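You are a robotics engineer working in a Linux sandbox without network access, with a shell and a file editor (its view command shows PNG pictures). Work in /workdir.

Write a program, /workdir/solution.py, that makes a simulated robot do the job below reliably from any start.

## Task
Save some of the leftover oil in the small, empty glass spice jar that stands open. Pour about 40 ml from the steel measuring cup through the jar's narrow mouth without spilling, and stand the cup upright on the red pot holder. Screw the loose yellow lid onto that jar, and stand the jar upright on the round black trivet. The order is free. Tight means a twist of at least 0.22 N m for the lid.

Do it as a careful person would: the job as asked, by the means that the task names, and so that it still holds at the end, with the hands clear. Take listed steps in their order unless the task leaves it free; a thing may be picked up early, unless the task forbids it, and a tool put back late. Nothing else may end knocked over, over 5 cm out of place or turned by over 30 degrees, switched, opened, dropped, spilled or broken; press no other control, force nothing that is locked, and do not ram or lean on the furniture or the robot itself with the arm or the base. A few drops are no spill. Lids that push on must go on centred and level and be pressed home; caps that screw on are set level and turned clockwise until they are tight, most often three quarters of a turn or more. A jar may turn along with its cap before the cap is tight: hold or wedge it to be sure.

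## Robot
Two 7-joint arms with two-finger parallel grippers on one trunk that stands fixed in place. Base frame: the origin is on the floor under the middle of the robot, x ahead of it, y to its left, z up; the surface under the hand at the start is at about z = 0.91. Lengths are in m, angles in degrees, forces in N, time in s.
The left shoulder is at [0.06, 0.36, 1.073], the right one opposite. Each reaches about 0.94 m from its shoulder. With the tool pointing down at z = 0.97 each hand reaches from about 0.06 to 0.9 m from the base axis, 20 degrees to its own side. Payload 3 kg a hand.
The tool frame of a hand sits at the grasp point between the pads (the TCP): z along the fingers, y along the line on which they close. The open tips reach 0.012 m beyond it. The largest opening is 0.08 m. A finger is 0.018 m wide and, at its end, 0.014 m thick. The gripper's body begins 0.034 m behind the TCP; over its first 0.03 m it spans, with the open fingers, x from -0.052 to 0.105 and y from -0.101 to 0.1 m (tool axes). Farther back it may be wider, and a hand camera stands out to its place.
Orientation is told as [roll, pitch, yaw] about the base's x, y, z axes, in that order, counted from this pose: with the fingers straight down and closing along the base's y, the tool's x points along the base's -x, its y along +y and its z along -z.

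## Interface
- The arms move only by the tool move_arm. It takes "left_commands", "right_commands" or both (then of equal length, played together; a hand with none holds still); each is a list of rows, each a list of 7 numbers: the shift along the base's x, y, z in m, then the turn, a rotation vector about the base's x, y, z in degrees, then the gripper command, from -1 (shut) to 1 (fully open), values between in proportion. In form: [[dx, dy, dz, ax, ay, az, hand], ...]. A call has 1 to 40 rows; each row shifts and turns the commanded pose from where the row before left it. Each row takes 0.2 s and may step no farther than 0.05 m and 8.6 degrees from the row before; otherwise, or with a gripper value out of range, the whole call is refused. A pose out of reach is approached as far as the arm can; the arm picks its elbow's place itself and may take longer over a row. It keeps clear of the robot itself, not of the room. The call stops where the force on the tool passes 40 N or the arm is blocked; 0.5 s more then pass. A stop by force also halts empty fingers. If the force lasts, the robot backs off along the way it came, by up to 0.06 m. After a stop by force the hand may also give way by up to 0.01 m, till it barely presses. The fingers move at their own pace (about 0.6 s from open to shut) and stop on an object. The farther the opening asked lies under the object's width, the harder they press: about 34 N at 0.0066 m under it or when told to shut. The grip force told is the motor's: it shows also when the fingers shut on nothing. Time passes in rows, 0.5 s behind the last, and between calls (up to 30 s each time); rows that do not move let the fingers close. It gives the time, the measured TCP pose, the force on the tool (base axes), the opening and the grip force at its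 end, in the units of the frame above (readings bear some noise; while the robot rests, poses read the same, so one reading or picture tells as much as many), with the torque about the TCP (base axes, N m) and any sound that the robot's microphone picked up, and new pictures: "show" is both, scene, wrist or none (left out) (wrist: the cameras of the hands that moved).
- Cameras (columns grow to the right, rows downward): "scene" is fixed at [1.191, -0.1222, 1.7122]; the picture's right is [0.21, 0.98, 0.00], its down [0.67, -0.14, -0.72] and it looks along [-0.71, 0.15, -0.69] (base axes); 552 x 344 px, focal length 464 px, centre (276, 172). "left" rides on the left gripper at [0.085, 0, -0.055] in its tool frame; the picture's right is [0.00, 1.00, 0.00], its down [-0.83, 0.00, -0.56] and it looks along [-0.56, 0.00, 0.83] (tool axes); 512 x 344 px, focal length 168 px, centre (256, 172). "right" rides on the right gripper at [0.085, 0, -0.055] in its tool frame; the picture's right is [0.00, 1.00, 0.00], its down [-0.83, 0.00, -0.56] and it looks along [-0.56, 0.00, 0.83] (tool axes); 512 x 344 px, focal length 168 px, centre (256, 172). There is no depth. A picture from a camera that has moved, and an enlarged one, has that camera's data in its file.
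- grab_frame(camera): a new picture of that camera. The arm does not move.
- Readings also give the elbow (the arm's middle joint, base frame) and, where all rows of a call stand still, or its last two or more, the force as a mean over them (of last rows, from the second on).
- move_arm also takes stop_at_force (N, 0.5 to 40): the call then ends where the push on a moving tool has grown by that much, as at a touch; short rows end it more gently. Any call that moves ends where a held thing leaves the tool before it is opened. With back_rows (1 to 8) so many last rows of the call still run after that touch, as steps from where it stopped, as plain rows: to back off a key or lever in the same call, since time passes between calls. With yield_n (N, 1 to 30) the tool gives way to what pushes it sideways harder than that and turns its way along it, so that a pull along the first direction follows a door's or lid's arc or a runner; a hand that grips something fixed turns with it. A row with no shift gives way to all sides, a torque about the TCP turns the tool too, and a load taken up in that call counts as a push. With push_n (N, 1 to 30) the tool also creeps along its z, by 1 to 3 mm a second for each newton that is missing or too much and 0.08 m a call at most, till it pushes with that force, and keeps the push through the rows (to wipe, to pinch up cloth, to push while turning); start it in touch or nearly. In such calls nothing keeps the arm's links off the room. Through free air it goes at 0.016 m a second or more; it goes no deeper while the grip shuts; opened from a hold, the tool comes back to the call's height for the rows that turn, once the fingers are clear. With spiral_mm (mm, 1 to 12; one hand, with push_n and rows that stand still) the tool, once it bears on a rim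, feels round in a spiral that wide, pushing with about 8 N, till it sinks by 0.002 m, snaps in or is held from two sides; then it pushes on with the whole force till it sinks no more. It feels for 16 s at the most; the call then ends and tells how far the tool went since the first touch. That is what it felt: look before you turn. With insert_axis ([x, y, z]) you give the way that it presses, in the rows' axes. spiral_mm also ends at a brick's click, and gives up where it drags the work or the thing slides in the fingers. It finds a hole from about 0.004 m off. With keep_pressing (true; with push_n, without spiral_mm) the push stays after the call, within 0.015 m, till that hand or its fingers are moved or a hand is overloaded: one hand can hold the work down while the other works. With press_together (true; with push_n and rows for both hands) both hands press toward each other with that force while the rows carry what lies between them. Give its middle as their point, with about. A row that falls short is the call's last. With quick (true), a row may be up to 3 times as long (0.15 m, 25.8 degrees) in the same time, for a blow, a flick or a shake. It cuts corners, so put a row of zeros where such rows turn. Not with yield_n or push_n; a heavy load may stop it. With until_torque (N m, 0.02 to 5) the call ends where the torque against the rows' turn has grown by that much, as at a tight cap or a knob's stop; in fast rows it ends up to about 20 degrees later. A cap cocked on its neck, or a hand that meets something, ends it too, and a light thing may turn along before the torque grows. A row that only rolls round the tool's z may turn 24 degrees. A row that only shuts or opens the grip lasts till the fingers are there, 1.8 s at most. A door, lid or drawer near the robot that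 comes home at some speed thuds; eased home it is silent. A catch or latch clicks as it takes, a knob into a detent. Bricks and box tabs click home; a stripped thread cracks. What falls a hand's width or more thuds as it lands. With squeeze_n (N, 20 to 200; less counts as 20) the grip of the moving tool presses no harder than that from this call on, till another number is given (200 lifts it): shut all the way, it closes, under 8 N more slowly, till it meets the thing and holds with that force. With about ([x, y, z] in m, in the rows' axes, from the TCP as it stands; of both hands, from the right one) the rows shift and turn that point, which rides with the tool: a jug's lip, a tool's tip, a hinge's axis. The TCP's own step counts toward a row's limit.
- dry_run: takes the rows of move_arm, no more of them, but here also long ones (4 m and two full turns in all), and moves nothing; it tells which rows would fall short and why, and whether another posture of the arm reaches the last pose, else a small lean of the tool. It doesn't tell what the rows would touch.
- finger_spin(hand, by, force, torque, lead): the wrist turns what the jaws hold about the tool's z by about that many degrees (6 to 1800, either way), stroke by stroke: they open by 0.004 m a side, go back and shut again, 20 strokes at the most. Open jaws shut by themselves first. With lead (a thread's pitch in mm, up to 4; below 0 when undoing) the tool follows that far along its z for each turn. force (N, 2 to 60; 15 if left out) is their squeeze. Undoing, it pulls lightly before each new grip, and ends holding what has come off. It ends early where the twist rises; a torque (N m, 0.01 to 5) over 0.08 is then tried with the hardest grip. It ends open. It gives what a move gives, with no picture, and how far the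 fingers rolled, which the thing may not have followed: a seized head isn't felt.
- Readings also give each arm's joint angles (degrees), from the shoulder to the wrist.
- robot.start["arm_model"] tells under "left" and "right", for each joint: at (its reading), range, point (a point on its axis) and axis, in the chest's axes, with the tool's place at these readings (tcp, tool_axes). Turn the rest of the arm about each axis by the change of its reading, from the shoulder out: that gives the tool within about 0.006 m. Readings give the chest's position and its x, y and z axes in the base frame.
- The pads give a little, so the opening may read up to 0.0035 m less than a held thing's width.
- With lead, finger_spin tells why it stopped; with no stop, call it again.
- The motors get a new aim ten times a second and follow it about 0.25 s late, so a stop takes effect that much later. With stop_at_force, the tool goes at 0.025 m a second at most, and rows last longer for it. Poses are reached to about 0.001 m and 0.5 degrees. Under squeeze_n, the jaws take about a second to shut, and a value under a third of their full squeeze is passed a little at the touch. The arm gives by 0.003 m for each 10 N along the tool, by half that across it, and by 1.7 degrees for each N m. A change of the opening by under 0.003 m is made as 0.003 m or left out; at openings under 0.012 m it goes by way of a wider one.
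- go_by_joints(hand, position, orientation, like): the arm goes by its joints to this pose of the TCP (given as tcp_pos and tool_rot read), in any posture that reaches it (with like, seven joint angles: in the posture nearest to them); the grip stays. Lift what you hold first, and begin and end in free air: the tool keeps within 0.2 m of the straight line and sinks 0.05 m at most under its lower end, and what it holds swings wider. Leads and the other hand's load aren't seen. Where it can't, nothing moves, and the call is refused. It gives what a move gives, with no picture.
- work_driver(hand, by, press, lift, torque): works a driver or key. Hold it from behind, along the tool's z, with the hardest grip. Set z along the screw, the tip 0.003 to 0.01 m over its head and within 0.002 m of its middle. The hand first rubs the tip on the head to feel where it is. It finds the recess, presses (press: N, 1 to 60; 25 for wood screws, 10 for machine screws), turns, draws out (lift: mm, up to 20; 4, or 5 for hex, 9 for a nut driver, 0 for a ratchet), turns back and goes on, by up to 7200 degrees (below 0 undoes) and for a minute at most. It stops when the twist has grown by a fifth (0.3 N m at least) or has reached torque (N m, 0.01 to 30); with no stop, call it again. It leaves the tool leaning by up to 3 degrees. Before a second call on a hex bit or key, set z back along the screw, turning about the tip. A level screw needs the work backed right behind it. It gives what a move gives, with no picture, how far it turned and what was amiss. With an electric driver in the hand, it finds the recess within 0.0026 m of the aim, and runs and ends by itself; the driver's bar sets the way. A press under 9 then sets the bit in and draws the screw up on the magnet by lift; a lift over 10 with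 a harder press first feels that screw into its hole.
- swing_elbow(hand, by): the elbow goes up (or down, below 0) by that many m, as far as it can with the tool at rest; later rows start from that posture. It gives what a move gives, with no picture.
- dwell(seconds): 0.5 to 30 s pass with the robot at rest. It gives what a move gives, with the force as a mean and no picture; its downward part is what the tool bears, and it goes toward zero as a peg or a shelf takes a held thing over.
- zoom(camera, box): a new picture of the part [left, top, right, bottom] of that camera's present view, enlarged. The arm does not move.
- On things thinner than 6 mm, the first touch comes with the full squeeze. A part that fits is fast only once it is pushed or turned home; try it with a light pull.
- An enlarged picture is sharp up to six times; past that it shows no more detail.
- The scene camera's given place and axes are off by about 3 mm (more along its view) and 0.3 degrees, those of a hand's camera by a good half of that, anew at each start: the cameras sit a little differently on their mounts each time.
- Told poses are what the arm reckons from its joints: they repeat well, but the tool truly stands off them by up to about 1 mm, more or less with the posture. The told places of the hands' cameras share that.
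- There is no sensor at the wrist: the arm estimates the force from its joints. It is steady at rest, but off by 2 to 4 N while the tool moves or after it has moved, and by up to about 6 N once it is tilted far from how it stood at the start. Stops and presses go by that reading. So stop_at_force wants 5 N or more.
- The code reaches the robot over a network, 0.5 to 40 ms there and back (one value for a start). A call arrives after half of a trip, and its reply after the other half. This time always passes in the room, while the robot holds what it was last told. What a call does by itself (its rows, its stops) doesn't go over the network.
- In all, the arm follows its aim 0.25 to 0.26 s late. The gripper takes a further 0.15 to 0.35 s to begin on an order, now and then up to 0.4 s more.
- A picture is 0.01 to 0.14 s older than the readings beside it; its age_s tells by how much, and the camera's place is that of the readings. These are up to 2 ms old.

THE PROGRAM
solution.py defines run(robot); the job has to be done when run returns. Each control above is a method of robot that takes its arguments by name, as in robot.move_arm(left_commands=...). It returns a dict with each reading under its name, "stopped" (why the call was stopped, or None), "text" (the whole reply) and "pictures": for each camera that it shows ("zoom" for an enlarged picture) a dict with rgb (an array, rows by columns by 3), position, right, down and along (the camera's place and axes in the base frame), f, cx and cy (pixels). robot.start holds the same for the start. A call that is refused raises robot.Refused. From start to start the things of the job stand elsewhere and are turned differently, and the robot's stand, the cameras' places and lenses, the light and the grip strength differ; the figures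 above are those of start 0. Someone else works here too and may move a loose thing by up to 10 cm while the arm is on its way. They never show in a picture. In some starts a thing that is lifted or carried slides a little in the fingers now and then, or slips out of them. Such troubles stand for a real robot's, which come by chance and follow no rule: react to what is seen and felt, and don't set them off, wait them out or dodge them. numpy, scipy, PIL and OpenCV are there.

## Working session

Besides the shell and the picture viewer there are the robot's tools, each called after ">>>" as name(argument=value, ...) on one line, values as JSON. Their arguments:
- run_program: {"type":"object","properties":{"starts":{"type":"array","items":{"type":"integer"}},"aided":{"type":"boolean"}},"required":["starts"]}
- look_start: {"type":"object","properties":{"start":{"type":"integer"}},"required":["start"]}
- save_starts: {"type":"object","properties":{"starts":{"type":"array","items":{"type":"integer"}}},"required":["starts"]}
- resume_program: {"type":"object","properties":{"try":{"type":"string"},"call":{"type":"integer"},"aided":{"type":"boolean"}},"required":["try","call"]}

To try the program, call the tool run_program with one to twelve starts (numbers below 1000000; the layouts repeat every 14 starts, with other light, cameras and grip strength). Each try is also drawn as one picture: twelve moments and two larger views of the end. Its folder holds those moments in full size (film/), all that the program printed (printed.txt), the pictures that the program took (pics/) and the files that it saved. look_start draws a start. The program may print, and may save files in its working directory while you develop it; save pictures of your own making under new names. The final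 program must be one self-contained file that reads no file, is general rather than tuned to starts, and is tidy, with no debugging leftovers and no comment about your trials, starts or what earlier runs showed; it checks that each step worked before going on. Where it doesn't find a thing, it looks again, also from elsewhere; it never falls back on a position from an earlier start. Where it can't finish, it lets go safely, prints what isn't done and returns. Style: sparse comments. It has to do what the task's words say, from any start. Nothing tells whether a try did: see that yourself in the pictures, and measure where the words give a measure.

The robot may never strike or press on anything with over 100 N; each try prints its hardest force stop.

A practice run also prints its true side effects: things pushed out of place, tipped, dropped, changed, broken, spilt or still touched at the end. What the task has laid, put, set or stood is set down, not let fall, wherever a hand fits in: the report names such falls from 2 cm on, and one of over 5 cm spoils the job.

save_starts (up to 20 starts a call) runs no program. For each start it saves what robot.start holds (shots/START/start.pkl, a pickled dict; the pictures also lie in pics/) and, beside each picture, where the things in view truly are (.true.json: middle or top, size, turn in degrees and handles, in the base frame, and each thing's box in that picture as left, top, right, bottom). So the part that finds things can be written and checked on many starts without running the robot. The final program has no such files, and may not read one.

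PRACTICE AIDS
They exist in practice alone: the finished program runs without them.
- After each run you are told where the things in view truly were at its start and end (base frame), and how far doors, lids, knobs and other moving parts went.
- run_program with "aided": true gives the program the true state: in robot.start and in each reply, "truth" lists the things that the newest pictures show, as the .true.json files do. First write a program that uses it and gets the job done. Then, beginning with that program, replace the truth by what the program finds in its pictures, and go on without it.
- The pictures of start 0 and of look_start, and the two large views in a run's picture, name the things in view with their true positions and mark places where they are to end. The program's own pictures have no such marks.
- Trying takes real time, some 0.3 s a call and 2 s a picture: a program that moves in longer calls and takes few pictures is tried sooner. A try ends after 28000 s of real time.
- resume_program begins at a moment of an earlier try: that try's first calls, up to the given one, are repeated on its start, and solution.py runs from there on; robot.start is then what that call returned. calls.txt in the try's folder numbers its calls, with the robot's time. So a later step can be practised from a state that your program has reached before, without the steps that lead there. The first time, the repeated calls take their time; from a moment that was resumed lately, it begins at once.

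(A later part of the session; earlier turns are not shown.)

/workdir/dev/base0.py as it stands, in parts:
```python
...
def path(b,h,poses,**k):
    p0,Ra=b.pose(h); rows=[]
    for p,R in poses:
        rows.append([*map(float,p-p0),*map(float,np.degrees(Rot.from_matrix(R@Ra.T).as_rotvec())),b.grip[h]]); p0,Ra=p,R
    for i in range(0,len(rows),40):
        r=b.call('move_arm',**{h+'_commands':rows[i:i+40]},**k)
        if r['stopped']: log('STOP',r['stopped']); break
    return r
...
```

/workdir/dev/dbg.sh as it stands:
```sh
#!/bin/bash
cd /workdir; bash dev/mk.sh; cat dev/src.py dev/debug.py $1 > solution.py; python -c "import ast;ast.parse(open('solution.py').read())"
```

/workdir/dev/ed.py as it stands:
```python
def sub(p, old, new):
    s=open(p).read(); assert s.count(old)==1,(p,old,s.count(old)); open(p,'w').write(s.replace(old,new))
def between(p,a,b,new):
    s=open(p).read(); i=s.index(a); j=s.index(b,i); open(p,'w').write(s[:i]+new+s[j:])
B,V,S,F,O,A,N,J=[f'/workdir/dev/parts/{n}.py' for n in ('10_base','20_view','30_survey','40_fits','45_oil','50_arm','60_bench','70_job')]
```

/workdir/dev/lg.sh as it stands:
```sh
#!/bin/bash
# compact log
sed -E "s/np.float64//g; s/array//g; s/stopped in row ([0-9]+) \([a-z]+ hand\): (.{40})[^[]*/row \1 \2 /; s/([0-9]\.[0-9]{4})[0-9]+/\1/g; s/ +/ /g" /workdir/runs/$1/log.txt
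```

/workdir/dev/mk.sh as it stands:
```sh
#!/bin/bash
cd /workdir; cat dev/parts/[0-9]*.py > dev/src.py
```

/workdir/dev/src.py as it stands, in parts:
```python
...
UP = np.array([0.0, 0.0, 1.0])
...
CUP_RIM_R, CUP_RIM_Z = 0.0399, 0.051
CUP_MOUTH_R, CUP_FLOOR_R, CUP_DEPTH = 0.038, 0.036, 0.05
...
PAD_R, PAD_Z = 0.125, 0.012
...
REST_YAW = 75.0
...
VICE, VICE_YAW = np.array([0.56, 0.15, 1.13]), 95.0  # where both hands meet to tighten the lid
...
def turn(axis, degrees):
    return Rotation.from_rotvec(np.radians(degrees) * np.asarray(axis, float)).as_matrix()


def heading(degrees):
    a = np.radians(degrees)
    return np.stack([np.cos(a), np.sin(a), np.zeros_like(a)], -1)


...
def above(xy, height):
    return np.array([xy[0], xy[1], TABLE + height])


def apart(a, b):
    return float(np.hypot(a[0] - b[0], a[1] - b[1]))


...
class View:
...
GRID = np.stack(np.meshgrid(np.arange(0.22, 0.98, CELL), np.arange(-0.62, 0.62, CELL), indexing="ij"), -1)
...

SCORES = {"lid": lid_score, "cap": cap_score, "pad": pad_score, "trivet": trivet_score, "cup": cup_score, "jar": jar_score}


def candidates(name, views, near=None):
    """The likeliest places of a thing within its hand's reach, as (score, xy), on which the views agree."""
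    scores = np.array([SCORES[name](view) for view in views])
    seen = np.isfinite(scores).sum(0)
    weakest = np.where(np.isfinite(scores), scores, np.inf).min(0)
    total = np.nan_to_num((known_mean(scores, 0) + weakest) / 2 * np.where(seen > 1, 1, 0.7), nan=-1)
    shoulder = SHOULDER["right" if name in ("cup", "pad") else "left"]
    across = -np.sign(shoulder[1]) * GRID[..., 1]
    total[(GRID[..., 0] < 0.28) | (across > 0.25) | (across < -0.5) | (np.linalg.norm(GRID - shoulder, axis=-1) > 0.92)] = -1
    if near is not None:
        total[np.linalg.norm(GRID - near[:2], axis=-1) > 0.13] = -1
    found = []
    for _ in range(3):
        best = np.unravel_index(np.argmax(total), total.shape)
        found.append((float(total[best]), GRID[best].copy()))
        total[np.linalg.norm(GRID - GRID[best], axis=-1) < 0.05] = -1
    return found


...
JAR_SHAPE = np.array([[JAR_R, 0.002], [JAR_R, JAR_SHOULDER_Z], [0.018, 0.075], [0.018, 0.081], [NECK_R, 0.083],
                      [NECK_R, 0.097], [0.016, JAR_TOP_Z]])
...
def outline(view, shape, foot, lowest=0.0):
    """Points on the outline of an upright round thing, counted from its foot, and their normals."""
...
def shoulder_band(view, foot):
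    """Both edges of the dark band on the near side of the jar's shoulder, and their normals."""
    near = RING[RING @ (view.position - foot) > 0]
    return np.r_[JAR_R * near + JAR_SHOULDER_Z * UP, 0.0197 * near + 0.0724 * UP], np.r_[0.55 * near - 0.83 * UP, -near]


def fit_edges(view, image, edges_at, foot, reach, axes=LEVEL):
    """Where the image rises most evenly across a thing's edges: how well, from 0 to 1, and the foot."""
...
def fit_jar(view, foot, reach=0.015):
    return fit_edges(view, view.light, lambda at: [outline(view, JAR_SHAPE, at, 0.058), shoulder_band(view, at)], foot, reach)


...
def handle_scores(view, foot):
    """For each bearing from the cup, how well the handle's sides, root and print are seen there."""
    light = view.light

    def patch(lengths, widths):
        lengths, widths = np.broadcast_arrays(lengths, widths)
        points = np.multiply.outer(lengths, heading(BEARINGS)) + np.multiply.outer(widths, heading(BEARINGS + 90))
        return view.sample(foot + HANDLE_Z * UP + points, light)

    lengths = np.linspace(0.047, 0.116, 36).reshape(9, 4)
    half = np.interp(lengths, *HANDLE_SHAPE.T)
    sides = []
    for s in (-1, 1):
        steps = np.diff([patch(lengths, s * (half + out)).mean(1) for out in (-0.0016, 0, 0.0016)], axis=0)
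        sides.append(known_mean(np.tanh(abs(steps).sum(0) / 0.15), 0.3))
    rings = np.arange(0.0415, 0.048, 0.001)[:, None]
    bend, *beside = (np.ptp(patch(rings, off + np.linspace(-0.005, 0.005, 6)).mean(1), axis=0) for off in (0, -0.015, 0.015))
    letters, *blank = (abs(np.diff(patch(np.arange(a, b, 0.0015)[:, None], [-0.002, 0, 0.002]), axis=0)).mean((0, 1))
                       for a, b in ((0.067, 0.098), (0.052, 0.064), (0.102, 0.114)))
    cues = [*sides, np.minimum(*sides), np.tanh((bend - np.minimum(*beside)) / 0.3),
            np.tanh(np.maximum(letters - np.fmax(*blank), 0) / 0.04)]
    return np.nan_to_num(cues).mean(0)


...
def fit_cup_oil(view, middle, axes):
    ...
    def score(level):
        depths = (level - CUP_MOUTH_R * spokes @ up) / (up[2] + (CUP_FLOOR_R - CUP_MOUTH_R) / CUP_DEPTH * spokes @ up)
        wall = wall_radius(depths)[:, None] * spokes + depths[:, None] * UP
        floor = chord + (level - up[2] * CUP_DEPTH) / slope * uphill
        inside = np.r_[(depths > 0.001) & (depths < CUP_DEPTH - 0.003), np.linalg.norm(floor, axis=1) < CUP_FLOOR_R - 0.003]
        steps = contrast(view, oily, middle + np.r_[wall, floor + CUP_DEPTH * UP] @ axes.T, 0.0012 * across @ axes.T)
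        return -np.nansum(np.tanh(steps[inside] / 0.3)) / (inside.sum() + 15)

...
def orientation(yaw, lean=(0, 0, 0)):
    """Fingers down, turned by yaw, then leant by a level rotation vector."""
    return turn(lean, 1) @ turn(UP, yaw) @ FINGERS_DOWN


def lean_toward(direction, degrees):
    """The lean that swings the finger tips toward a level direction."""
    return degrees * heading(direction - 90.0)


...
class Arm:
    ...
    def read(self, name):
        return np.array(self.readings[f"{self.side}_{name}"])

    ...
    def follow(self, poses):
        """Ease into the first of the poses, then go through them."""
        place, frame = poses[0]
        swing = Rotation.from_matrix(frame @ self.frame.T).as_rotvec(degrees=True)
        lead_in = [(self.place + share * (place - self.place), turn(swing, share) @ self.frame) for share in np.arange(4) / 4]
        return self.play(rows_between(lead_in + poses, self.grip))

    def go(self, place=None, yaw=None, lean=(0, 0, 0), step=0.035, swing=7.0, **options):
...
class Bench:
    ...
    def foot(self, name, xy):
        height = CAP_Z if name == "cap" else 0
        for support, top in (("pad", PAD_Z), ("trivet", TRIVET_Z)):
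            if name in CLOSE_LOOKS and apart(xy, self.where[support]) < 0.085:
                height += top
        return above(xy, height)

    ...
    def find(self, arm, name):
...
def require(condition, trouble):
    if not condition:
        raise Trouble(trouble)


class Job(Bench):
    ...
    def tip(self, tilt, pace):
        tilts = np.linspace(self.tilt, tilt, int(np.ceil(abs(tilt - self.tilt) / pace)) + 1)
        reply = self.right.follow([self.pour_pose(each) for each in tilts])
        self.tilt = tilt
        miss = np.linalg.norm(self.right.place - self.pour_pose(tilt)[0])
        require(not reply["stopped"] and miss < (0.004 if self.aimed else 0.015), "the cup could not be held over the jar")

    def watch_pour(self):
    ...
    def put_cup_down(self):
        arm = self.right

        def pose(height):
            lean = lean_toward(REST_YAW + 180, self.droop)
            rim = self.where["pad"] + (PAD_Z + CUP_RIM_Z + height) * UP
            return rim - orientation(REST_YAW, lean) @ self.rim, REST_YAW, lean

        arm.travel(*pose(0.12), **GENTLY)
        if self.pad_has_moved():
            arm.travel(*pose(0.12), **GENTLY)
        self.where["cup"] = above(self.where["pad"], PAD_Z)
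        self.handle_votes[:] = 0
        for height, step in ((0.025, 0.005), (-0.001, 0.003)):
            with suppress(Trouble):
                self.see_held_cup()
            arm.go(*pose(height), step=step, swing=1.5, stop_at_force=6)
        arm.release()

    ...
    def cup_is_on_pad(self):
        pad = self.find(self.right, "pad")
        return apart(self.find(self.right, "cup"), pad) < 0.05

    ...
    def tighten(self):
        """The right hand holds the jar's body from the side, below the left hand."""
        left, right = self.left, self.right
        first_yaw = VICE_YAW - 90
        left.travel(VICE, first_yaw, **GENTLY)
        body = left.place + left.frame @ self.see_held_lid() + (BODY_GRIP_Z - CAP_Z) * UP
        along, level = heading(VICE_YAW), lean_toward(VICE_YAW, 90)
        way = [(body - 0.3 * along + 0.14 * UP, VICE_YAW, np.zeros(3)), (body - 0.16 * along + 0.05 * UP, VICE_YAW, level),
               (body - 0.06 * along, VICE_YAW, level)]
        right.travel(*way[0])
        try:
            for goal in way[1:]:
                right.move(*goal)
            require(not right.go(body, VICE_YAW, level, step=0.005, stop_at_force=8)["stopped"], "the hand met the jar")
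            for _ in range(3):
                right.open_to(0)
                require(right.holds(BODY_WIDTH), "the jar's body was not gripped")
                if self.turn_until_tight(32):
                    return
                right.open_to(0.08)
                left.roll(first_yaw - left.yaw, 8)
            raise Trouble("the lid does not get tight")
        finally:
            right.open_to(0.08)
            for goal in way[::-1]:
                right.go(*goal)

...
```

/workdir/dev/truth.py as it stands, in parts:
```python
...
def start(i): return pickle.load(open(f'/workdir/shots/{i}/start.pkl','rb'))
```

```bash
cd /workdir; python - <<'E'
import sys; sys.path.insert(0,'dev')
from ed import *
s=open(A).read().rstrip('\n')+'\n'; open(A,'w').write(s)
sub(S,'''SCORES = {"lid": lid_score, "cap": cap_score, "pad": pad_score, "trivet": trivet_score, "cup": cup_score, "jar": jar_score}''',
'''SCORES = {"lid": lid_score, "cap": cap_score, "pad": pad_score,
          "trivet": trivet_score, "cup": cup_score, "jar": jar_score}''')
sub(S,'''    across = -np.sign(shoulder[1]) * GRID[..., 1]
    total[(GRID[..., 0] < 0.28) | (across > 0.25) | (across < -0.5) | (np.linalg.norm(GRID - shoulder, axis=-1) > 0.92)] = -1
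''','''    across, reach = -np.sign(shoulder[1]) * GRID[..., 1], np.linalg.norm(GRID - shoulder, axis=-1)
    total[(GRID[..., 0] < 0.28) | (across > 0.25) | (across < -0.5) | (reach > 0.92)] = -1
''')
sub(F,'''    return fit_edges(view, view.light, lambda at: [outline(view, JAR_SHAPE, at, 0.058), shoulder_band(view, at)], foot, reach)
''','''    def edges_at(at):
        return [outline(view, JAR_SHAPE, at, 0.058), shoulder_band(view, at)]

    return fit_edges(view, view.light, edges_at, foot, reach)
''')
sub(F,'''    rings = np.arange(0.0415, 0.048, 0.001)[:, None]
    bend, *beside = (np.ptp(patch(rings, off + np.linspace(-0.005, 0.005, 6)).mean(1), axis=0) for off in (0, -0.015, 0.015))
''','''    rings, strip = np.arange(0.0415, 0.048, 0.001)[:, None], np.linspace(-0.005, 0.005, 6)
    bend, *beside = (np.ptp(patch(rings, off + strip).mean(1), axis=0) for off in (0, -0.015, 0.015))
''')
sub(O,'''        inside = np.r_[(depths > 0.001) & (depths < CUP_DEPTH - 0.003), np.linalg.norm(floor, axis=1) < CUP_FLOOR_R - 0.003]
''','''        inside = np.r_[(depths > 0.001) & (depths < CUP_DEPTH - 0.003),
                       np.linalg.norm(floor, axis=1) < CUP_FLOOR_R - 0.003]
''')
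sub(A,'''        lead_in = [(self.place + share * (place - self.place), turn(swing, share) @ self.frame) for share in np.arange(4) / 4]
''','''        lead_in = [(self.place + share * (place - self.place), turn(swing, share) @ self.frame)
                   for share in np.arange(4) / 4]
''')
sub(J,'''        require(not reply["stopped"] and miss < (0.004 if self.aimed else 0.015), "the cup could not be held over the jar")
''','''        require(not reply["stopped"] and miss < (0.004 if self.aimed else 0.015), "the cup cannot be held over the jar")
''')
sub(J,'''        way = [(body - 0.3 * along + 0.14 * UP, VICE_YAW, np.zeros(3)), (body - 0.16 * along + 0.05 * UP, VICE_YAW, level),
               (body - 0.06 * along, VICE_YAW, level)]
''','''        way = [(body - 0.3 * along + 0.14 * UP, VICE_YAW, np.zeros(3)),
               (body - 0.16 * along + 0.05 * UP, VICE_YAW, level),
               (body - 0.06 * along, VICE_YAW, level)]
''')
sub(J,'''        def pose(height):
            lean = lean_toward(REST_YAW + 180, self.droop)
            rim = self.where["pad"] + (PAD_Z + CUP_RIM_Z + height) * UP
            return rim - orientation(REST_YAW, lean) @ self.rim, REST_YAW, lean
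''','''        def foot():
            return above(self.where["pad"] - 0.015 * heading(REST_YAW), PAD_Z)

        def pose(height):
            lean = lean_toward(REST_YAW + 180, self.droop)
            return foot() + (CUP_RIM_Z + height) * UP - orientation(REST_YAW, lean) @ self.rim, REST_YAW, lean
''')
sub(J,'''        self.where["cup"] = above(self.where["pad"], PAD_Z)
''','''        self.where["cup"] = foot()
''')
sub(J,'''apart(self.find(self.right, "cup"), pad) < 0.05''','''apart(self.find(self.right, "cup"), pad) < 0.055''')
E
bash dev/mk.sh; python - <<'E'
import re
src=open('/workdir/dev/src.py').read()
print([(i+1,len(l)) for i,l in enumerate(src.split('\n')) if len(l)>120],[src[:m.start()].count('\n') for m in re.finditer(r'\n{4,}',src)])
E
bash dev/dbg.sh; grep -c PERTURB solution.py
```

```text
[] []
0
```

>>> run_program(starts=[200,201,202,203,204,205,206,207,208,209,210,211])

```text
start 200: the program ran to its end; ended at 437 s after 250 calls; force stops 0; side effects: none; picture: runs/033_start200/film.png
truly, at the start (base frame, m): measuring cup middle [0.442, 0.011, 0.936], turned 46.0 degrees; paprika jar middle [0.57, 0.062, 0.96], turned 164.0 degrees; pot holder middle [0.53, -0.24, 0.916], turned 90.0 degrees; trivet top [0.563, 0.347, 0.928], turned -110.0 degrees; lid middle [0.49, -0.38, 1.004], turned 90.0 degrees; lid middle [0.47, 0.17, 0.919], turned 90.0 degrees; trivet middle [0.563, 0.347, 0.919], turned -110.0 degrees; oregano jar middle [0.49, -0.38, 0.96], turned 90.0 degrees
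truly, at the end (base frame, m): measuring cup middle [0.548, -0.214, 0.947], turned 75.0 degrees; paprika jar middle [0.565, 0.35, 0.978], turned -11.0 degrees; pot holder middle [0.53, -0.24, 0.916], turned 90.0 degrees; trivet top [0.563, 0.347, 0.928], turned -110.0 degrees; pepper mill middle [0.43, -0.6, 1.0], turned 90.0 degrees; lid middle [0.49, -0.38, 1.004], turned 90.0 degrees; salt shaker middle [0.48, -0.52, 0.954], turned 90.0 degrees; hot sauce bottle middle [0.45, -0.7, 1.001], turned 90.0 degrees; lid middle [0.565, 0.35, 1.022], turned 100.0 degrees; oregano jar middle [0.49, -0.38, 0.96], turned 90.0 degrees
truly, parts that move: heat dial turns from 0 (shut) to 180 (open) degrees: 0 at the start, 0 to 0 on the way, 0 at the end; kitchen timer's dial turns from 0 (shut) to 355 (open) degrees: 0 at the start, 0 to 0 on the way, 0 at the end
Done.

start 201: the program ran to its end; ended at 503 s after 295 calls; force stops 0; side effects: none; picture: runs/033_start201/film.png
truly, at the start (base frame, m): measuring cup middle [0.603, -0.022, 0.936], turned -140.0 degrees; paprika jar middle [0.794, 0.037, 0.96], turned -112.0 degrees; pot holder middle [0.63, -0.29, 0.916], turned 90.0 degrees; trivet top [0.729, 0.235, 0.928], turned -13.0 degrees; lid middle [0.59, -0.43, 1.004], turned 90.0 degrees; oregano jar middle [0.59, -0.43, 0.96], turned 90.0 degrees; lid middle [0.57, 0.12, 0.919], turned 90.0 degrees; trivet middle [0.729, 0.235, 0.919], turned -13.0 degrees
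truly, at the end (base frame, m): measuring cup middle [0.646, -0.263, 0.947], turned 75.0 degrees; paprika jar middle [0.718, 0.243, 0.978], turned 42.0 degrees; pot holder middle [0.63, -0.29, 0.916], turned 90.0 degrees; trivet top [0.729, 0.235, 0.928], turned -13.0 degrees; lid middle [0.55, -0.75, 1.087], turned 90.0 degrees; pepper mill middle [0.53, -0.65, 1.0], turned 90.0 degrees; lid middle [0.59, -0.43, 1.004], turned 90.0 degrees; salt shaker middle [0.58, -0.57, 0.954], turned 90.0 degrees; oregano jar middle [0.59, -0.43, 0.96], turned 90.0 degrees; hot sauce bottle middle [0.55, -0.75, 1.001], turned 90.0 degrees
truly, parts that move: heat dial turns from 0 (shut) to 180 (open) degrees: 0 at the start, 0 to 0 on the way, 0 at the end; kitchen timer's dial turns from 0 (shut) to 355 (open) degrees: 0 at the start, 0 to 0 on the way, 0 at the end
Done.

start 202: the program ran to its end; ended at 505 s after 276 calls; force stops 0; side effects: none; picture: runs/033_start202/film.png
truly, at the start (base frame, m): measuring cup middle [0.455, -0.063, 0.936], turned -36.0 degrees; paprika jar middle [0.717, 0.169, 0.96], turned 18.0 degrees; pot holder middle [0.58, -0.29, 0.916], turned 90.0 degrees; trivet top [0.49, 0.274, 0.928], turned -156.0 degrees; lid middle [0.54, -0.43, 1.004], turned 90.0 degrees; oregano jar middle [0.54, -0.43, 0.96], turned 90.0 degrees; trivet middle [0.49, 0.274, 0.919], turned -156.0 degrees; heat dial middle [0.957, -0.226, 0.978], turned to 0.0 degrees (shut 0.0, open 180.0); stoneware crock middle [1.0, -0.1, 1.043], turned -19.0 degrees; lid middle [0.52, 0.12, 0.919], turned 90.0 degrees
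truly, at the end (base frame, m): measuring cup middle [0.593, -0.258, 0.947], turned 70.0 degrees; paprika jar middle [0.493, 0.27, 0.978], turned -164.0 degrees; pot holder middle [0.58, -0.29, 0.916], turned 90.0 degrees; trivet top [0.49, 0.274, 0.928], turned -156.0 degrees; lid middle [0.5, -0.75, 1.087], turned 90.0 degrees; lid middle [0.54, -0.43, 1.004], turned 90.0 degrees; pepper mill middle [0.48, -0.65, 1.0], turned 90.0 degrees; lid middle [0.493, 0.27, 1.022], turned 126.0 degrees; salt shaker middle [0.53, -0.57, 0.954], turned 90.0 degrees; oregano jar middle [0.54, -0.43, 0.96], turned 90.0 degrees; hot sauce bottle middle [0.5, -0.75, 1.001], turned 90.0 degrees
truly, parts that move: heat dial turns from 0 (shut) to 180 (open) degrees: 0 at the start, 0 to 0 on the way, 0 at the end; kitchen timer's dial turns from 0 (shut) to 355 (open) degrees: 0 at the start, 0 to 0 on the way, 0 at the end
Done.

start 203: the program ran to its end; ended at 453 s after 247 calls; force stops 0; side effects: none; picture: runs/033_start203/film.png
truly, at the start (base frame, m): measuring cup middle [0.551, -0.08, 0.936], turned -68.0 degrees; paprika jar middle [0.699, -0.009, 0.96], turned -30.0 degrees; pot holder middle [0.63, -0.29, 0.916], turned 90.0 degrees; trivet top [0.798, 0.217, 0.928], turned 83.0 degrees; lid middle [0.57, 0.12, 0.919], turned 90.0 degrees; trivet middle [0.798, 0.217, 0.919], turned 83.0 degrees; lid middle [0.59, -0.43, 1.004], turned 90.0 degrees; oregano jar middle [0.59, -0.43, 0.96], turned 90.0 degrees
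truly, at the end (base frame, m): measuring cup middle [0.645, -0.262, 0.947], turned 75.0 degrees; paprika jar middle [0.779, 0.222, 0.978], turned 136.0 degrees; pot holder middle [0.63, -0.29, 0.916], turned 90.0 degrees; trivet top [0.798, 0.217, 0.928], turned 83.0 degrees; pepper mill middle [0.53, -0.65, 1.0], turned 90.0 degrees; lid middle [0.59, -0.43, 1.004], turned 90.0 degrees; salt shaker middle [0.58, -0.57, 0.954], turned 90.0 degrees; oregano jar middle [0.59, -0.43, 0.96], turned 90.0 degrees
truly, parts that move: heat dial turns from 0 (shut) to 180 (open) degrees: 0 at the start, 0 to 0 on the way, 0 at the end; kitchen timer's dial turns from 0 (shut) to 355 (open) degrees: 0 at the start, 0 to 0 on the way, 0 at the end
Done.

start 204: the program ran to its end; ended at 421 s after 242 calls; force stops 0; side effects: none; picture: runs/033_start204/film.png
truly, at the start (base frame, m): measuring cup middle [0.487, -0.132, 0.936], turned 3.0 degrees; paprika jar middle [0.564, 0.04, 0.96], turned -96.0 degrees; pot holder middle [0.58, -0.29, 0.916], turned 90.0 degrees; trivet top [0.623, 0.274, 0.928], turned 152.0 degrees; trivet middle [0.623, 0.274, 0.919], turned 152.0 degrees; lid middle [0.52, 0.12, 0.919], turned 90.0 degrees; lid middle [0.54, -0.43, 1.004], turned 90.0 degrees
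truly, at the end (base frame, m): measuring cup middle [0.596, -0.261, 0.947], turned 75.0 degrees; paprika jar middle [0.623, 0.275, 0.978], turned 80.0 degrees; pot holder middle [0.58, -0.29, 0.916], turned 90.0 degrees; trivet top [0.623, 0.274, 0.928], turned 152.0 degrees; lid middle [0.5, -0.75, 1.087], turned 90.0 degrees; lid middle [0.54, -0.43, 1.004], turned 90.0 degrees; pepper mill middle [0.48, -0.65, 1.0], turned 90.0 degrees; salt shaker middle [0.53, -0.57, 0.954], turned 90.0 degrees; oregano jar middle [0.54, -0.43, 0.96], turned 90.0 degrees; hot sauce bottle middle [0.5, -0.75, 1.001], turned 90.0 degrees
truly, parts that move: heat dial turns from 0 (shut) to 180 (open) degrees: 0 at the start, 0 to 0 on the way, 0 at the end; kitchen timer's dial turns from 0 (shut) to 355 (open) degrees: 0 at the start, 0 to 0 on the way, 0 at the end
Done.

start 205: the program ran to its end; ended at 587 s after 351 calls; force stops 0; side effects: spilled 7 ml or g; something was spilt; picture: runs/033_start205/film.png
truly, at the start (base frame, m): measuring cup middle [0.441, -0.02, 0.936], turned -75.0 degrees; paprika jar middle [0.553, 0.009, 0.96], turned 10.0 degrees; pot holder middle [0.58, -0.24, 0.916], turned 90.0 degrees; trivet top [0.715, 0.293, 0.928], turned 10.0 degrees; lid middle [0.54, -0.38, 1.004], turned 90.0 degrees; oregano jar middle [0.54, -0.38, 0.96], turned 90.0 degrees; trivet middle [0.715, 0.293, 0.919], turned 10.0 degrees; lid middle [0.52, 0.17, 0.919], turned 90.0 degrees
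truly, at the end (base frame, m): measuring cup middle [0.598, -0.213, 0.947], turned 75.0 degrees; paprika jar middle [0.718, 0.291, 0.978], turned -161.0 degrees; pot holder middle [0.58, -0.24, 0.916], turned 90.0 degrees; lid middle [0.5, -0.7, 1.087], turned 90.0 degrees; pepper mill middle [0.48, -0.6, 1.0], turned 90.0 degrees; lid middle [0.54, -0.38, 1.004], turned 90.0 degrees; hot sauce bottle middle [0.5, -0.7, 1.001], turned 90.0 degrees; salt shaker middle [0.53, -0.52, 0.954], turned 90.0 degrees; oregano jar middle [0.54, -0.38, 0.96], turned 90.0 degrees
truly, parts that move: heat dial turns from 0 (shut) to 180 (open) degrees: 0 at the start, 0 to 0 on the way, 0 at the end; kitchen timer's dial turns from 0 (shut) to 355 (open) degrees: 0 at the start, 0 to 0 on the way, 0 at the end
Trouble: stopped in row 5 (right hand): the held thing left the tool.
Trouble: stopped in row 9 (right hand): the held thing left the tool.
Done.

start 206: the program ran to its end; ended at 493 s after 276 calls; force stops 0; side effects: none; picture: runs/033_start206/film.png
truly, at the start (base frame, m): measuring cup middle [0.583, -0.082, 0.936], turned -122.0 degrees; paprika jar middle [0.758, -0.015, 0.96], turned -18.0 degrees; pot holder middle [0.63, -0.29, 0.916], turned 90.0 degrees; trivet top [0.77, 0.26, 0.928], turned 64.0 degrees; lid middle [0.59, -0.43, 1.004], turned 90.0 degrees; lid middle [0.57, 0.12, 0.919], turned 90.0 degrees; oregano jar middle [0.59, -0.43, 0.96], turned 90.0 degrees; trivet middle [0.77, 0.26, 0.919], turned 64.0 degrees
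truly, at the end (base frame, m): measuring cup middle [0.647, -0.262, 0.947], turned 75.0 degrees; paprika jar middle [0.771, 0.262, 0.978], turned 169.0 degrees; pot holder middle [0.63, -0.29, 0.916], turned 90.0 degrees; trivet top [0.77, 0.26, 0.928], turned 63.0 degrees; lid middle [0.55, -0.75, 1.087], turned 90.0 degrees; pepper mill middle [0.53, -0.65, 1.0], turned 90.0 degrees; lid middle [0.59, -0.43, 1.004], turned 90.0 degrees; salt shaker middle [0.58, -0.57, 0.954], turned 90.0 degrees; oregano jar middle [0.59, -0.43, 0.96], turned 90.0 degrees; hot sauce bottle middle [0.55, -0.75, 1.001], turned 90.0 degrees
truly, parts that move: heat dial turns from 0 (shut) to 180 (open) degrees: 0 at the start, 0 to 0 on the way, 0 at the end; kitchen timer's dial turns from 0 (shut) to 355 (open) degrees: 0 at the start, 0 to 0 on the way, 0 at the end
Done.

start 207: the program ran to its end; ended at 718 s after 446 calls; force stops 0; side effects: none; picture: runs/033_start207/film.png
truly, at the start (base frame, m): measuring cup middle [0.659, -0.057, 0.936], turned 105.0 degrees; paprika jar middle [0.768, 0.04, 0.96], turned -100.0 degrees; pot holder middle [0.63, -0.29, 0.916], turned 90.0 degrees; trivet top [0.747, 0.253, 0.928], turned 71.0 degrees; lid middle [0.59, -0.43, 1.004], turned 90.0 degrees; oregano jar middle [0.59, -0.43, 0.96], turned 90.0 degrees; lid middle [0.57, 0.12, 0.919], turned 90.0 degrees; trivet middle [0.747, 0.253, 0.919], turned 71.0 degrees
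truly, at the end (base frame, m): measuring cup middle [0.645, -0.264, 0.947], turned 75.0 degrees; paprika jar middle [0.749, 0.25, 0.978], turned 79.0 degrees; pot holder middle [0.63, -0.29, 0.916], turned 90.0 degrees; pepper mill middle [0.53, -0.65, 1.0], turned 90.0 degrees; lid middle [0.59, -0.43, 1.004], turned 90.0 degrees; salt shaker middle [0.58, -0.57, 0.954], turned 90.0 degrees; oregano jar middle [0.59, -0.43, 0.96], turned 90.0 degrees
truly, parts that move: heat dial turns from 0 (shut) to 180 (open) degrees: 0 at the start, 0 to 0 on the way, 0 at the end; kitchen timer's dial turns from 0 (shut) to 355 (open) degrees: 0 at the start, 0 to 0 on the way, 0 at the end
Trouble: stopped in row 5 (left hand): the held thing left the tool.
Trouble: the lid does not go over the jar's neck.
Trouble: the lid does not go over the jar's neck.
Trouble: stopped in row 19 (left hand): the held thing left the tool.
Done.

start 208: the program ran to its end; ended at 471 s after 271 calls; force stops 0; side effects: none; picture: runs/033_start208/film.png
truly, at the start (base frame, m): measuring cup middle [0.74, -0.129, 0.936], turned -126.0 degrees; paprika jar middle [0.787, 0.09, 0.96], turned 97.0 degrees; pot holder middle [0.63, -0.34, 0.916], turned 90.0 degrees; trivet top [0.669, 0.244, 0.928], turned -8.0 degrees; trivet middle [0.669, 0.244, 0.919], turned -8.0 degrees; lid middle [0.57, 0.07, 0.919], turned 90.0 degrees; lid middle [0.59, -0.48, 1.004], turned 90.0 degrees
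truly, at the end (base frame, m): measuring cup middle [0.645, -0.308, 0.947], turned 75.0 degrees; paprika jar middle [0.669, 0.246, 0.978], turned -71.0 degrees; pot holder middle [0.63, -0.34, 0.916], turned 90.0 degrees; trivet top [0.669, 0.244, 0.928], turned -8.0 degrees; lid middle [0.59, -0.48, 1.004], turned 90.0 degrees; pepper mill middle [0.53, -0.7, 1.0], turned 90.0 degrees; oregano jar middle [0.59, -0.48, 0.96], turned 90.0 degrees; salt shaker middle [0.58, -0.62, 0.954], turned 90.0 degrees
truly, parts that move: heat dial turns from 0 (shut) to 180 (open) degrees: 0 at the start, 0 to 0 on the way, 0 at the end; kitchen timer's dial turns from 0 (shut) to 355 (open) degrees: 0 at the start, 0 to 0 on the way, 0 at the end
Done.

start 209: the program ran to its end; ended at 439 s after 240 calls; force stops 0; side effects: none; picture: runs/033_start209/film.png
truly, at the start (base frame, m): measuring cup middle [0.485, -0.022, 0.936], turned -90.0 degrees; paprika jar middle [0.629, 0.002, 0.96], turned 162.0 degrees; pot holder middle [0.63, -0.29, 0.916], turned 90.0 degrees; trivet top [0.786, 0.239, 0.928], turned -107.0 degrees; lid middle [0.59, -0.43, 1.004], turned 90.0 degrees; oregano jar middle [0.59, -0.43, 0.96], turned 90.0 degrees; trivet middle [0.786, 0.239, 0.919], turned -107.0 degrees; lid middle [0.57, 0.12, 0.919], turned 90.0 degrees
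truly, at the end (base frame, m): measuring cup middle [0.643, -0.259, 0.947], turned 75.0 degrees; paprika jar middle [0.785, 0.238, 0.978], turned 8.0 degrees; pot holder middle [0.63, -0.29, 0.916], turned 90.0 degrees; trivet top [0.786, 0.239, 0.928], turned -107.0 degrees; pepper mill middle [0.53, -0.65, 1.0], turned 90.0 degrees; lid middle [0.59, -0.43, 1.004], turned 90.0 degrees; salt shaker middle [0.58, -0.57, 0.954], turned 90.0 degrees; oregano jar middle [0.59, -0.43, 0.96], turned 90.0 degrees
truly, parts that move: heat dial turns from 0 (shut) to 180 (open) degrees: 0 at the start, 0 to 0 on the way, 0 at the end; kitchen timer's dial turns from 0 (shut) to 355 (open) degrees: 0 at the start, 0 to 0 on the way, 0 at the end
Done.

start 210: the program ran to its end; ended at 457 s after 245 calls; force stops 0; side effects: none; picture: runs/033_start210/film.png
truly, at the start (base frame, m): measuring cup middle [0.466, -0.008, 0.936], turned -79.0 degrees; paprika jar middle [0.683, 0.045, 0.96], turned 35.0 degrees; pot holder middle [0.484, -0.272, 0.916], turned -13.0 degrees; trivet top [0.718, 0.281, 0.928], turned 23.0 degrees; lid middle [0.54, -0.43, 1.004], turned 90.0 degrees; oregano jar middle [0.54, -0.43, 0.96], turned 90.0 degrees; trivet middle [0.718, 0.281, 0.919], turned 23.0 degrees
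truly, at the end (base frame, m): measuring cup middle [0.486, -0.252, 0.947], turned 75.0 degrees; paprika jar middle [0.721, 0.287, 0.978], turned -129.0 degrees; pot holder middle [0.484, -0.272, 0.916], turned -13.0 degrees; lid middle [0.5, -0.75, 1.087], turned 90.0 degrees; lid middle [0.54, -0.43, 1.004], turned 90.0 degrees; pepper mill middle [0.48, -0.65, 1.0], turned 90.0 degrees; salt shaker middle [0.53, -0.57, 0.954], turned 90.0 degrees; oregano jar middle [0.54, -0.43, 0.96], turned 90.0 degrees; hot sauce bottle middle [0.5, -0.75, 1.001], turned 90.0 degrees
truly, parts that move: heat dial turns from 0 (shut) to 180 (open) degrees: 0 at the start, 0 to 0 on the way, 0 at the end; kitchen timer's dial turns from 0 (shut) to 355 (open) degrees: 0 at the start, 0 to 0 on the way, 0 at the end
Done.

start 211: the program ran to its end; ended at 492 s after 275 calls; force stops 0; side effects: none; picture: runs/033_start211/film.png
truly, at the start (base frame, m): measuring cup middle [0.679, -0.052, 0.936], turned 1.0 degrees; paprika jar middle [0.525, 0.224, 0.96], turned -126.0 degrees; pot holder middle [0.58, -0.29, 0.916], turned 90.0 degrees; trivet top [0.754, 0.271, 0.928], turned 148.0 degrees; lid middle [0.52, 0.12, 0.919], turned 90.0 degrees; lid middle [0.54, -0.43, 1.004], turned 90.0 degrees
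truly, at the end (base frame, m): measuring cup middle [0.595, -0.259, 0.947], turned 75.0 degrees; paprika jar middle [0.756, 0.271, 0.978], turned 10.0 degrees; pot holder middle [0.58, -0.29, 0.916], turned 90.0 degrees; lid middle [0.5, -0.75, 1.087], turned 90.0 degrees; lid middle [0.54, -0.43, 1.004], turned 90.0 degrees; pepper mill middle [0.48, -0.65, 1.0], turned 90.0 degrees; salt shaker middle [0.53, -0.57, 0.954], turned 90.0 degrees; oregano jar middle [0.54, -0.43, 0.96], turned 90.0 degrees; hot sauce bottle middle [0.5, -0.75, 1.001], turned 90.0 degrees
truly, parts that move: heat dial turns from 0 (shut) to 180 (open) degrees: 0 at the start, 0 to 0 on the way, 0 at the end; kitchen timer's dial turns from 0 (shut) to 355 (open) degrees: 0 at the start, 0 to 0 on the way, 0 at the end
Done.
```

```bash
cd /workdir; bash dev/lg.sh 033_start205 | sed -n 1,135p | cut -c1-230
```

```text
 ~ swing left [ 1 0 0 87 0 93 1] -> [ 21 -22 0 108 0 94 22] [0.4499 0.1997 1.3001] yaw 0 want 0 t=2
 candidates ['pad'] -> [(0.9481, ([ 0.59 , -0.2375])), (0.5541, ([ 0.5525, -0.2025])), (0.5477, ([ 0.5475, -0.265 ]))]
 candidates ['trivet'] -> [(0.9526, ([0.71 , 0.2875])), (0.2176, ([ 0.295, -0.215])), (0.2083, ([0.2925, 0.0775]))]
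 candidates ['cup'] -> [(0.9099, ([0.43, 0.02])), (0.4925, ([0.345, 0.24 ])), (0.4713, ([ 0.345, -0.085]))]
 candidates ['jar'] -> [(0.8924, ([0.5525, 0.01 ])), (0.5569, ([0.3675, 0.235 ])), (0.5363, ([0.3 , 0.1825]))]
 candidates ['lid'] -> [(0.9670, ([0.52 , 0.1675])), (0.4237, ([0.435 , 0.0175])), (0.0563, ([ 0.52 , -0.2075]))]
>> find ['jar']
 ~ swing right [ 12 -22 7 108 2 94 19] -> [-30 -40 0 121 0 98 -30] [ 0.33 -0.5201 1.2999] yaw -0 want -0 t=10
[001] t=18 look left inspect at [0.471 0.0331 1.1097] yaw -195 q [ 46 -5 -7 118 0 66 -156] elb [0.1 0.33 1.39] {}
 fit_jar [0.04] -> (0.9963, ([0.5519, 0.0086, 0.91 ]))
<< find [0.5519 0.0086 0.91 ]
>> find ['cup']
 ~ swing left [ 46 -5 -7 118 0 66 -156] -> [ -27 -40 -1 121 -1 98 -158] [0.3304 0.5201 1.3006] yaw -129 want -129 t=23
 ~ swing right [-30 -40 0 121 0 99 -30] -> [ 42 -5 2 104 0 81 45] [0.4298 0.02 1.2098] yaw 0 want -0 t=26
[002] t=28 look right inspect at [0.4302 0.0196 1.1504] yaw 0 q [ 42 -5 3 113 0 71 45] elb [ 0.09 -0.32 1.4 ] {}
 fit_cup [0.04] -> (0.9001, ([0.4305, 0.0212, 0.91 ]))
<< find [0.4305 0.0212 0.91 ]
>> make_room []
>> find ['jar']
 ~ swing right [ 42 -5 3 113 0 71 45] -> [-31 -40 0 121 0 98 -30] [ 0.3295 -0.5203 1.3004] yaw 0 want 0 t=32
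 ~ swing left [ -27 -40 -2 121 -1 98 -158] -> [ 37 -6 1 105 0 80 -157] [0.4701 0.0311 1.2099] yaw -196 want -196 t=36
[003] t=38 look left inspect at [0.4702 0.0317 1.1107] yaw -195 q [ 36 -5 1 119 0 66 -156] elb [0.1 0.33 1.4 ] {}
 fit_jar [0.04] -> (0.9958, ([0.5518, 0.0087, 0.91 ]))
<< find [0.5518 0.0087 0.91 ]
>> free_spot []
<< free_spot (([0.59, 0.03, 0.91]), (0.006))
>> take_jar []
[004] t=40 look left take_jar at [0.5514 0.0092 1.0909] yaw -195 q [ 34 8 0 104 0 66 -159] elb [0.17 0.28 1.37] {}
 fit_jar [] -> (0.7910, ([0.5525, 0.0087, 0.91 ]))
[005] t=44 look left take_jar at [0.5524 0.0082 1.0426] yaw -195 q [ 34 11 1 108 0 60 -159] elb [0.18 0.28 1.37] {}
 fit_jar [] -> (0.6525, ([0.5531, 0.0088, 0.91 ]))
 . left open_to [0.0] {} at [0.5533 0.0086 1.0021] yaw -195.5 w 0.0343 g 26.9 F [0. 0.3 0.8] Tz 0.04 0.04 t=47
 !! left move_arm row 2 the force on the tool changed by as much [] [0.5904 0.0297 1.0084] 0.0331
 . left lower [0.998] {'force': 5} at [0.5904 0.0297 1.0084] yaw -195.5 w 0.0331 g 27.2 F [0.5 1. 2. ] Tz 0.12 -0.01 t=51
 . left open_to [0.08] {} at [0.59 0.0309 1.0085] yaw -195.5 w 0.0799 g 0.0 F [0.2 0.2 1.3] Tz 0.08 -0.02 t=54
>> find ['jar']
[006] t=59 look left inspect at [0.5062 0.0476 1.1105] yaw -192 q [ 31 -2 3 115 0 66 -157] elb [0.12 0.32 1.39] {}
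 fit_jar [0.04] -> (0.9910, ([0.5828, 0.0283, 0.91 ]))
<< find [0.5828 0.0283 0.91 ]
>> take_cup []
 ~ swing left [ 31 -2 3 115 0 66 -157] -> [ -27 -40 -1 121 -1 98 -158] [0.3299 0.5203 1.3002] yaw -129 want -129 t=62
 . right open_to [0.05] {} at [ 0.3304 -0.5195 1.2994] yaw -0.0 w 0.0499 g 0.1 F [ 2.2 -0.5 -0.5] Tz -0.06 0.03 t=64
 ~ swing right [-31 -40 0 121 0 98 -30] -> [ 30 -10 9 109 1 80 113] [ 0.4451 -0.0309 1.2103] yaw -74 want -74 t=68
[007] t=71 look right take_cup at [ 0.4446 -0.0306 1.0798] yaw -74 q [ 29 -7 10 125 1 61 113] elb [ 0.09 -0.33 1.4 ] {}
 fit_cup [0.03] -> (0.9194, ([0.4298, 0.021 , 0.91 ]))
 . right lower [0.995] {} at [ 0.4442 -0.0312 0.9942] yaw -74.7 w 0.0499 g 0.1 F [1. 1.9 3.4] Tz 0.02 0.06 t=76
[008] t=77 look right take_cup at [ 0.4442 -0.0312 0.9944] yaw -75 q [ 29 -1 11 132 0 48 114] elb [ 0.11 -0.31 1.39] {}
 fit_cup [0.03] -> (0.8441, ([0.4293, 0.022 , 0.91 ]))
 . right lower [0.959] {} at [ 0.4439 -0.03 0.9595] yaw -74.4 w 0.0499 g 0.1 F [ 1.1 -0.3 0.6] Tz 0.04 0.11 t=80
[009] t=81 look right take_cup at [ 0.4438 -0.03 0.9596] yaw -74 q [ 29 1 11 134 0 44 115] elb [ 0.13 -0.3 1.39] {}
 fit_cup [0.01] -> (0.9481, ([0.4298, 0.022 , 0.91 ]))
 . right open_to [0.0] {} at [ 0.4438 -0.03 0.9595] yaw -74.4 w 0.0168 g 27.3 F [2. 0.2 0.2] Tz 0.04 0.03 t=82
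 !! right move_arm row 5 the held thing left the tool; the comman ['stopped in row 5 (right hand): the held thing left the tool; the commanded pose is now the measured one'] [ 0.4434 -0.03 1.01 ] 0.0
TROUBLE stopped in row 5 (right hand): the held thing left the tool
>> let_go []
 . right open_to [0.08] {} at [ 0.4435 -0.03 1.0098] yaw -74.4 w 0.0799 g 0.0 F [-0.1 -0.8 -0.5] Tz 0.13 0.0 t=86
 ~ swing right [ 28 -7 11 125 1 61 113] -> [-33 -40 1 121 1 98 42] [ 0.3297 -0.5201 1.2998] yaw -74 want -74 t=92
 . left open_to [0.08] {} at [0.3301 0.5196 1.2997] yaw -129.5 w 0.0799 g 0.1 F [ 1.8 -0.7 -0.1] Tz -0.05 -0.04 t=93
>> find ['jar']
 ~ swing left [ -27 -40 -1 121 -1 98 -158] -> [ 31 -4 4 103 0 81 -157] [0.4994 0.047 1.2104] yaw -192 want -192 t=97
[010] t=99 look left inspect at [0.4999 0.0469 1.1096] yaw -192 q [ 31 -2 4 116 0 66 -157] elb [0.11 0.32 1.39] {}
 fit_jar [0.04] -> (0.9971, ([0.5829, 0.0285, 0.91 ]))
<< find [0.5829 0.0285 0.91 ]
>> find ['cup']
 ~ swing left [ 31 -2 4 116 0 66 -157] -> [ -27 -40 -1 121 -1 98 -158] [0.3301 0.5198 1.2997] yaw -129 want -129 t=103
 ~ swing right [-33 -40 1 121 1 98 42] -> [ 43 -5 2 104 0 81 69] [0.4294 0.0222 1.21 ] yaw -24 want -24 t=107
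[011] t=109 look right inspect at [0.429 0.0219 1.1499] yaw -24 q [ 42 -5 3 113 0 72 69] elb [ 0.1 -0.32 1.39] {}
 fit_cup [0.04] -> (0.8771, ([0.429 , 0.0105, 0.91 ]))
<< find [0.429 0.0105 0.91 ]
>> make_room []
>> take_cup []
 . right open_to [0.05] {} at [0.429 0.0219 1.1499] yaw -24.1 w 0.0499 g 0.0 F [-0.5 0.7 2.1] Tz 0.08 -0.05 t=110
[012] t=114 look right take_cup at [ 0.4294 -0.0437 1.0798] yaw -90 q [-14 -17 51 129 15 63 118] elb [ 0.03 -0.29 1.39] {}
 fit_cup [0.03] -> (0.9385, ([0.428 , 0.0102, 0.91 ]))
 . right lower [0.995] {} at [ 0.428 -0.0434 0.9951] yaw -89.4 w 0.0499 g 0.2 F [2.1 0.4 3.1] Tz 0.21 -0.03 t=119
[013] t=120 look right take_cup at [ 0.4281 -0.0433 0.9953] yaw -89 q [-27 -13 67 136 15 49 118] elb [ 0.06 -0.27 1.39] {}
 fit_cup [0.03] -> (0.8261, ([0.4278, 0.0112, 0.91 ]))
 . right lower [0.959] {} at [ 0.4282 -0.0434 0.9589] yaw -90.0 w 0.0499 g 0.1 F [ 1.5 -0.9 2.3] Tz 0.13 0.01 t=122
[014] t=124 look right take_cup at [ 0.4281 -0.0432 0.959 ] yaw -90 q [-44 -12 84 137 17 44 117] elb [ 0.07 -0.26 1.38] {}
 fit_cup [0.01] -> (0.9456, ([0.4278, 0.0115, 0.91 ]))
 . right open_to [0.0] {} at [ 0.428 -0.0432 0.959 ] yaw -89.9 w 0.0168 g 27.0 F [ 1.2 -0.7 2.3] Tz 0.13 0.02 t=125
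 !! right move_arm row 9 the held thing left the tool; the comman ['stopped in row 9 (right hand): the held thing left the tool; the commanded pose is now the measured one'] [ 0.4276 -0.0432 1.0561] 0.0
TROUBLE stopped in row 9 (right hand): the held thing left the tool
>> let_go []
 . right open_to [0.08] {} at [ 0.4276 -0.0434 1.0559] yaw -89.9 w 0.0799 g 0.0 F [ 0.2 -0.5 -0.3] Tz 0.1 -0.02 t=130
 ~ swing right [-28 -28 61 125 26 70 110] -> [-30 -40 0 121 0 98 59] [ 0.3297 -0.5203 1.2996] yaw -90 want -90 t=136
 . left open_to [0.08] {} at [0.3301 0.5197 1.2998] yaw -129.1 w 0.0799 g 0.1 F [ 1.9 -1.3 1.4] Tz 0.03 0.13 t=137
>> find ['jar']
 ~ swing left [ -27 -40 -1 121 -1 98 -158] -> [ 31 -4 3 102 0 81 -157] [0.5 0.0473 1.2099] yaw -192 want -192 t=140
[015] t=143 look left inspect at [0.4994 0.046 1.1099] yaw -192 q [ 31 -3 4 116 0 66 -157] elb [0.11 0.32 1.39] {}
 fit_jar [0.04] -> (0.9973, ([0.583 , 0.0284, 0.91 ]))
<< find [0.583 0.0284 0.91 ]
>> find ['cup']
 ~ swing left [ 31 -3 4 116 0 66 -157] -> [ -27 -40 -1 121 -1 98 -158] [0.3298 0.5199 1.3001] yaw -129 want -129 t=147
 ~ swing right [-30 -40 0 121 0 98 59] -> [ 41 -7 3 106 0 81 69] [0.4279 0.0121 1.2099] yaw -25 want -25 t=150
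[016] t=152 look right inspect at [0.4279 0.0104 1.1499] yaw -25 q [ 40 -7 4 115 0 71 69] elb [ 0.09 -0.33 1.4 ] {}
 fit_cup [0.04] -> (0.3093, ([ 0.4145, -0.006 , 0.91 ]))
[017] t=154 look right inspect at [ 0.4149 -0.0058 1.1506] yaw -25 q [ 40 -10 3 118 1 71 68] elb [ 0.07 -0.34 1.4 ] {}
 fit_cup [0.04] -> (0.4061, ([ 0.4115, -0.0468, 0.91 ]))
[018] t=156 look right guesses at [ 0.4149 -0.0058 1.1506] yaw -25 q [ 40 -10 3 118 1 71 68] elb [ 0.07 -0.34 1.4 ] {}
 candidates ['cup'] -> [(0.6551, ([ 0.43 , -0.075])), (0.3941, ([0.325, 0.08 ])), (0.3411, ([ 0.41 , -0.0075]))]
[019] t=158 look right inspect at [ 0.4293 -0.0751 1.1493] yaw -25 q [ 40 -16 -2 125 -1 71 63] elb [ 0.05 -0.37 1.4 ] {}
 fit_cup [0.04] -> (0.8600, ([ 0.429 , -0.0733, 0.91 ]))
<< find [ 0.429 -0.0733 0.91 ]
>> make_room []
>> take_cup []
 . right open_to [0.05] {} at [ 0.4293 -0.0751 1.1492] yaw -24.9 w 0.0499 g 0.0 F [1.4 0.9 2.6] Tz 0.02 0.01 t=159
[020] t=163 look right take_cup at [ 0.4283 -0.1275 1.0802] yaw -90 q [ 18 -20 12 138 4 61 118] elb [ 0.02 -0.35 1.4 ] {}
 fit_cup [0.03] -> (0.8981, ([ 0.4278, -0.0745, 0.91 ]))
 . right lower [0.995] {} at [ 0.4279 -0.1281 0.9951] yaw -90.9 w 0.0499 g 0.1 F [1.1 0.5 0.9] Tz 0.02 0.03 t=168
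[021] t=169 look right take_cup at [ 0.4279 -0.128 0.9951] yaw -91 q [ 18 -13 14 145 4 47 119] elb [ 0.06 -0.34 1.4 ] {}
 fit_cup [0.03] -> (0.8204, ([ 0.428 , -0.0745, 0.91 ]))
 . right lower [0.959] {} at [ 0.4271 -0.129 0.9584] yaw -90.4 w 0.0499 g 0.0 F [-0.4 0.3 1.4] Tz 0.01 -0.13 t=172
[022] t=173 look right take_cup at [ 0.4271 -0.1291 0.9585] yaw -90 q [ 13 -9 18 147 4 41 119] elb [ 0.08 -0.33 1.4 ] {}
 fit_cup [0.01] -> (0.9627, ([ 0.4275, -0.073 , 0.91 ]))
 . right open_to [0.0] {} at [ 0.4271 -0.1291 0.9585] yaw -90.4 w 0.0168 g 27.3 F [-0.4 0.4 1.4] Tz 0.02 -0.14 t=174
[023] t=178 look right see_held_cup at [ 0.4274 -0.1291 1.11 ] yaw -90 q [ 13 -22 16 135 6 66 117] elb [ 0.01 -0.35 1.4 ] {}
 fit_held_cup [] -> ((0.8598), ([ 0.055 , 0.0001, -0.0019]), -0.0310)
>> pour []
[024] t=187 look right see_held_cup at [0.5856 0.0427 1.107 ] yaw 6 q [16 20 25 87 -9 73 36] elb [ 0.22 -0.28 1.34] {}
 fit_held_cup [] -> ((0.8440), ([ 0.0554, -0.0003, -0.0017]), 1.4927)
>> tip [11, 1.5]
[025] t=191 look right see_held_cup at [0.6033 0.0551 1.1133] yaw 7 q [12 22 27 85 0 69 30] elb [ 0.24 -0.28 1.34] {}
 fit_held_cup [] -> ((0.8597), ([ 0.0552, 0.0003, -0.0009]), 1.1500)
 fit_cup_oil [] -> (0.1149, (54.2886))
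>> tip [18, 1.5]
[026] t=195 look right see_held_cup at [0.6148 0.062 1.1188] yaw 7 q [10 23 28 85 5 66 27] elb [ 0.24 -0.29 1.33] {}
 fit_held_cup [] -> ((0.8807), ([ 0.055 , 0.0004, -0.0008]), 1.2885)
 fit_cup_oil [] -> (0.1160, (58.9362))
>> tip [25, 1.5]
[027] t=198 look right see_held_cup at [0.6259 0.0699 1.1228] yaw 7 q [ 7 24 30 85 11 62 23] elb [ 0.25 -0.29 1.33] {}
 fit_held_cup [] -> ((0.8877), ([ 0.0549, 0.0003, -0.0004]), 1.0545)
 fit_cup_oil [] -> (0.3819, (46.3301))
>> tip [32, 1.5]
[028] t=202 look right see_held_cup at [0.6345 0.0721 1.1282] yaw 7 q [ 4 25 32 86 18 59 18] elb [ 0.26 -0.3 1.33] {}
```

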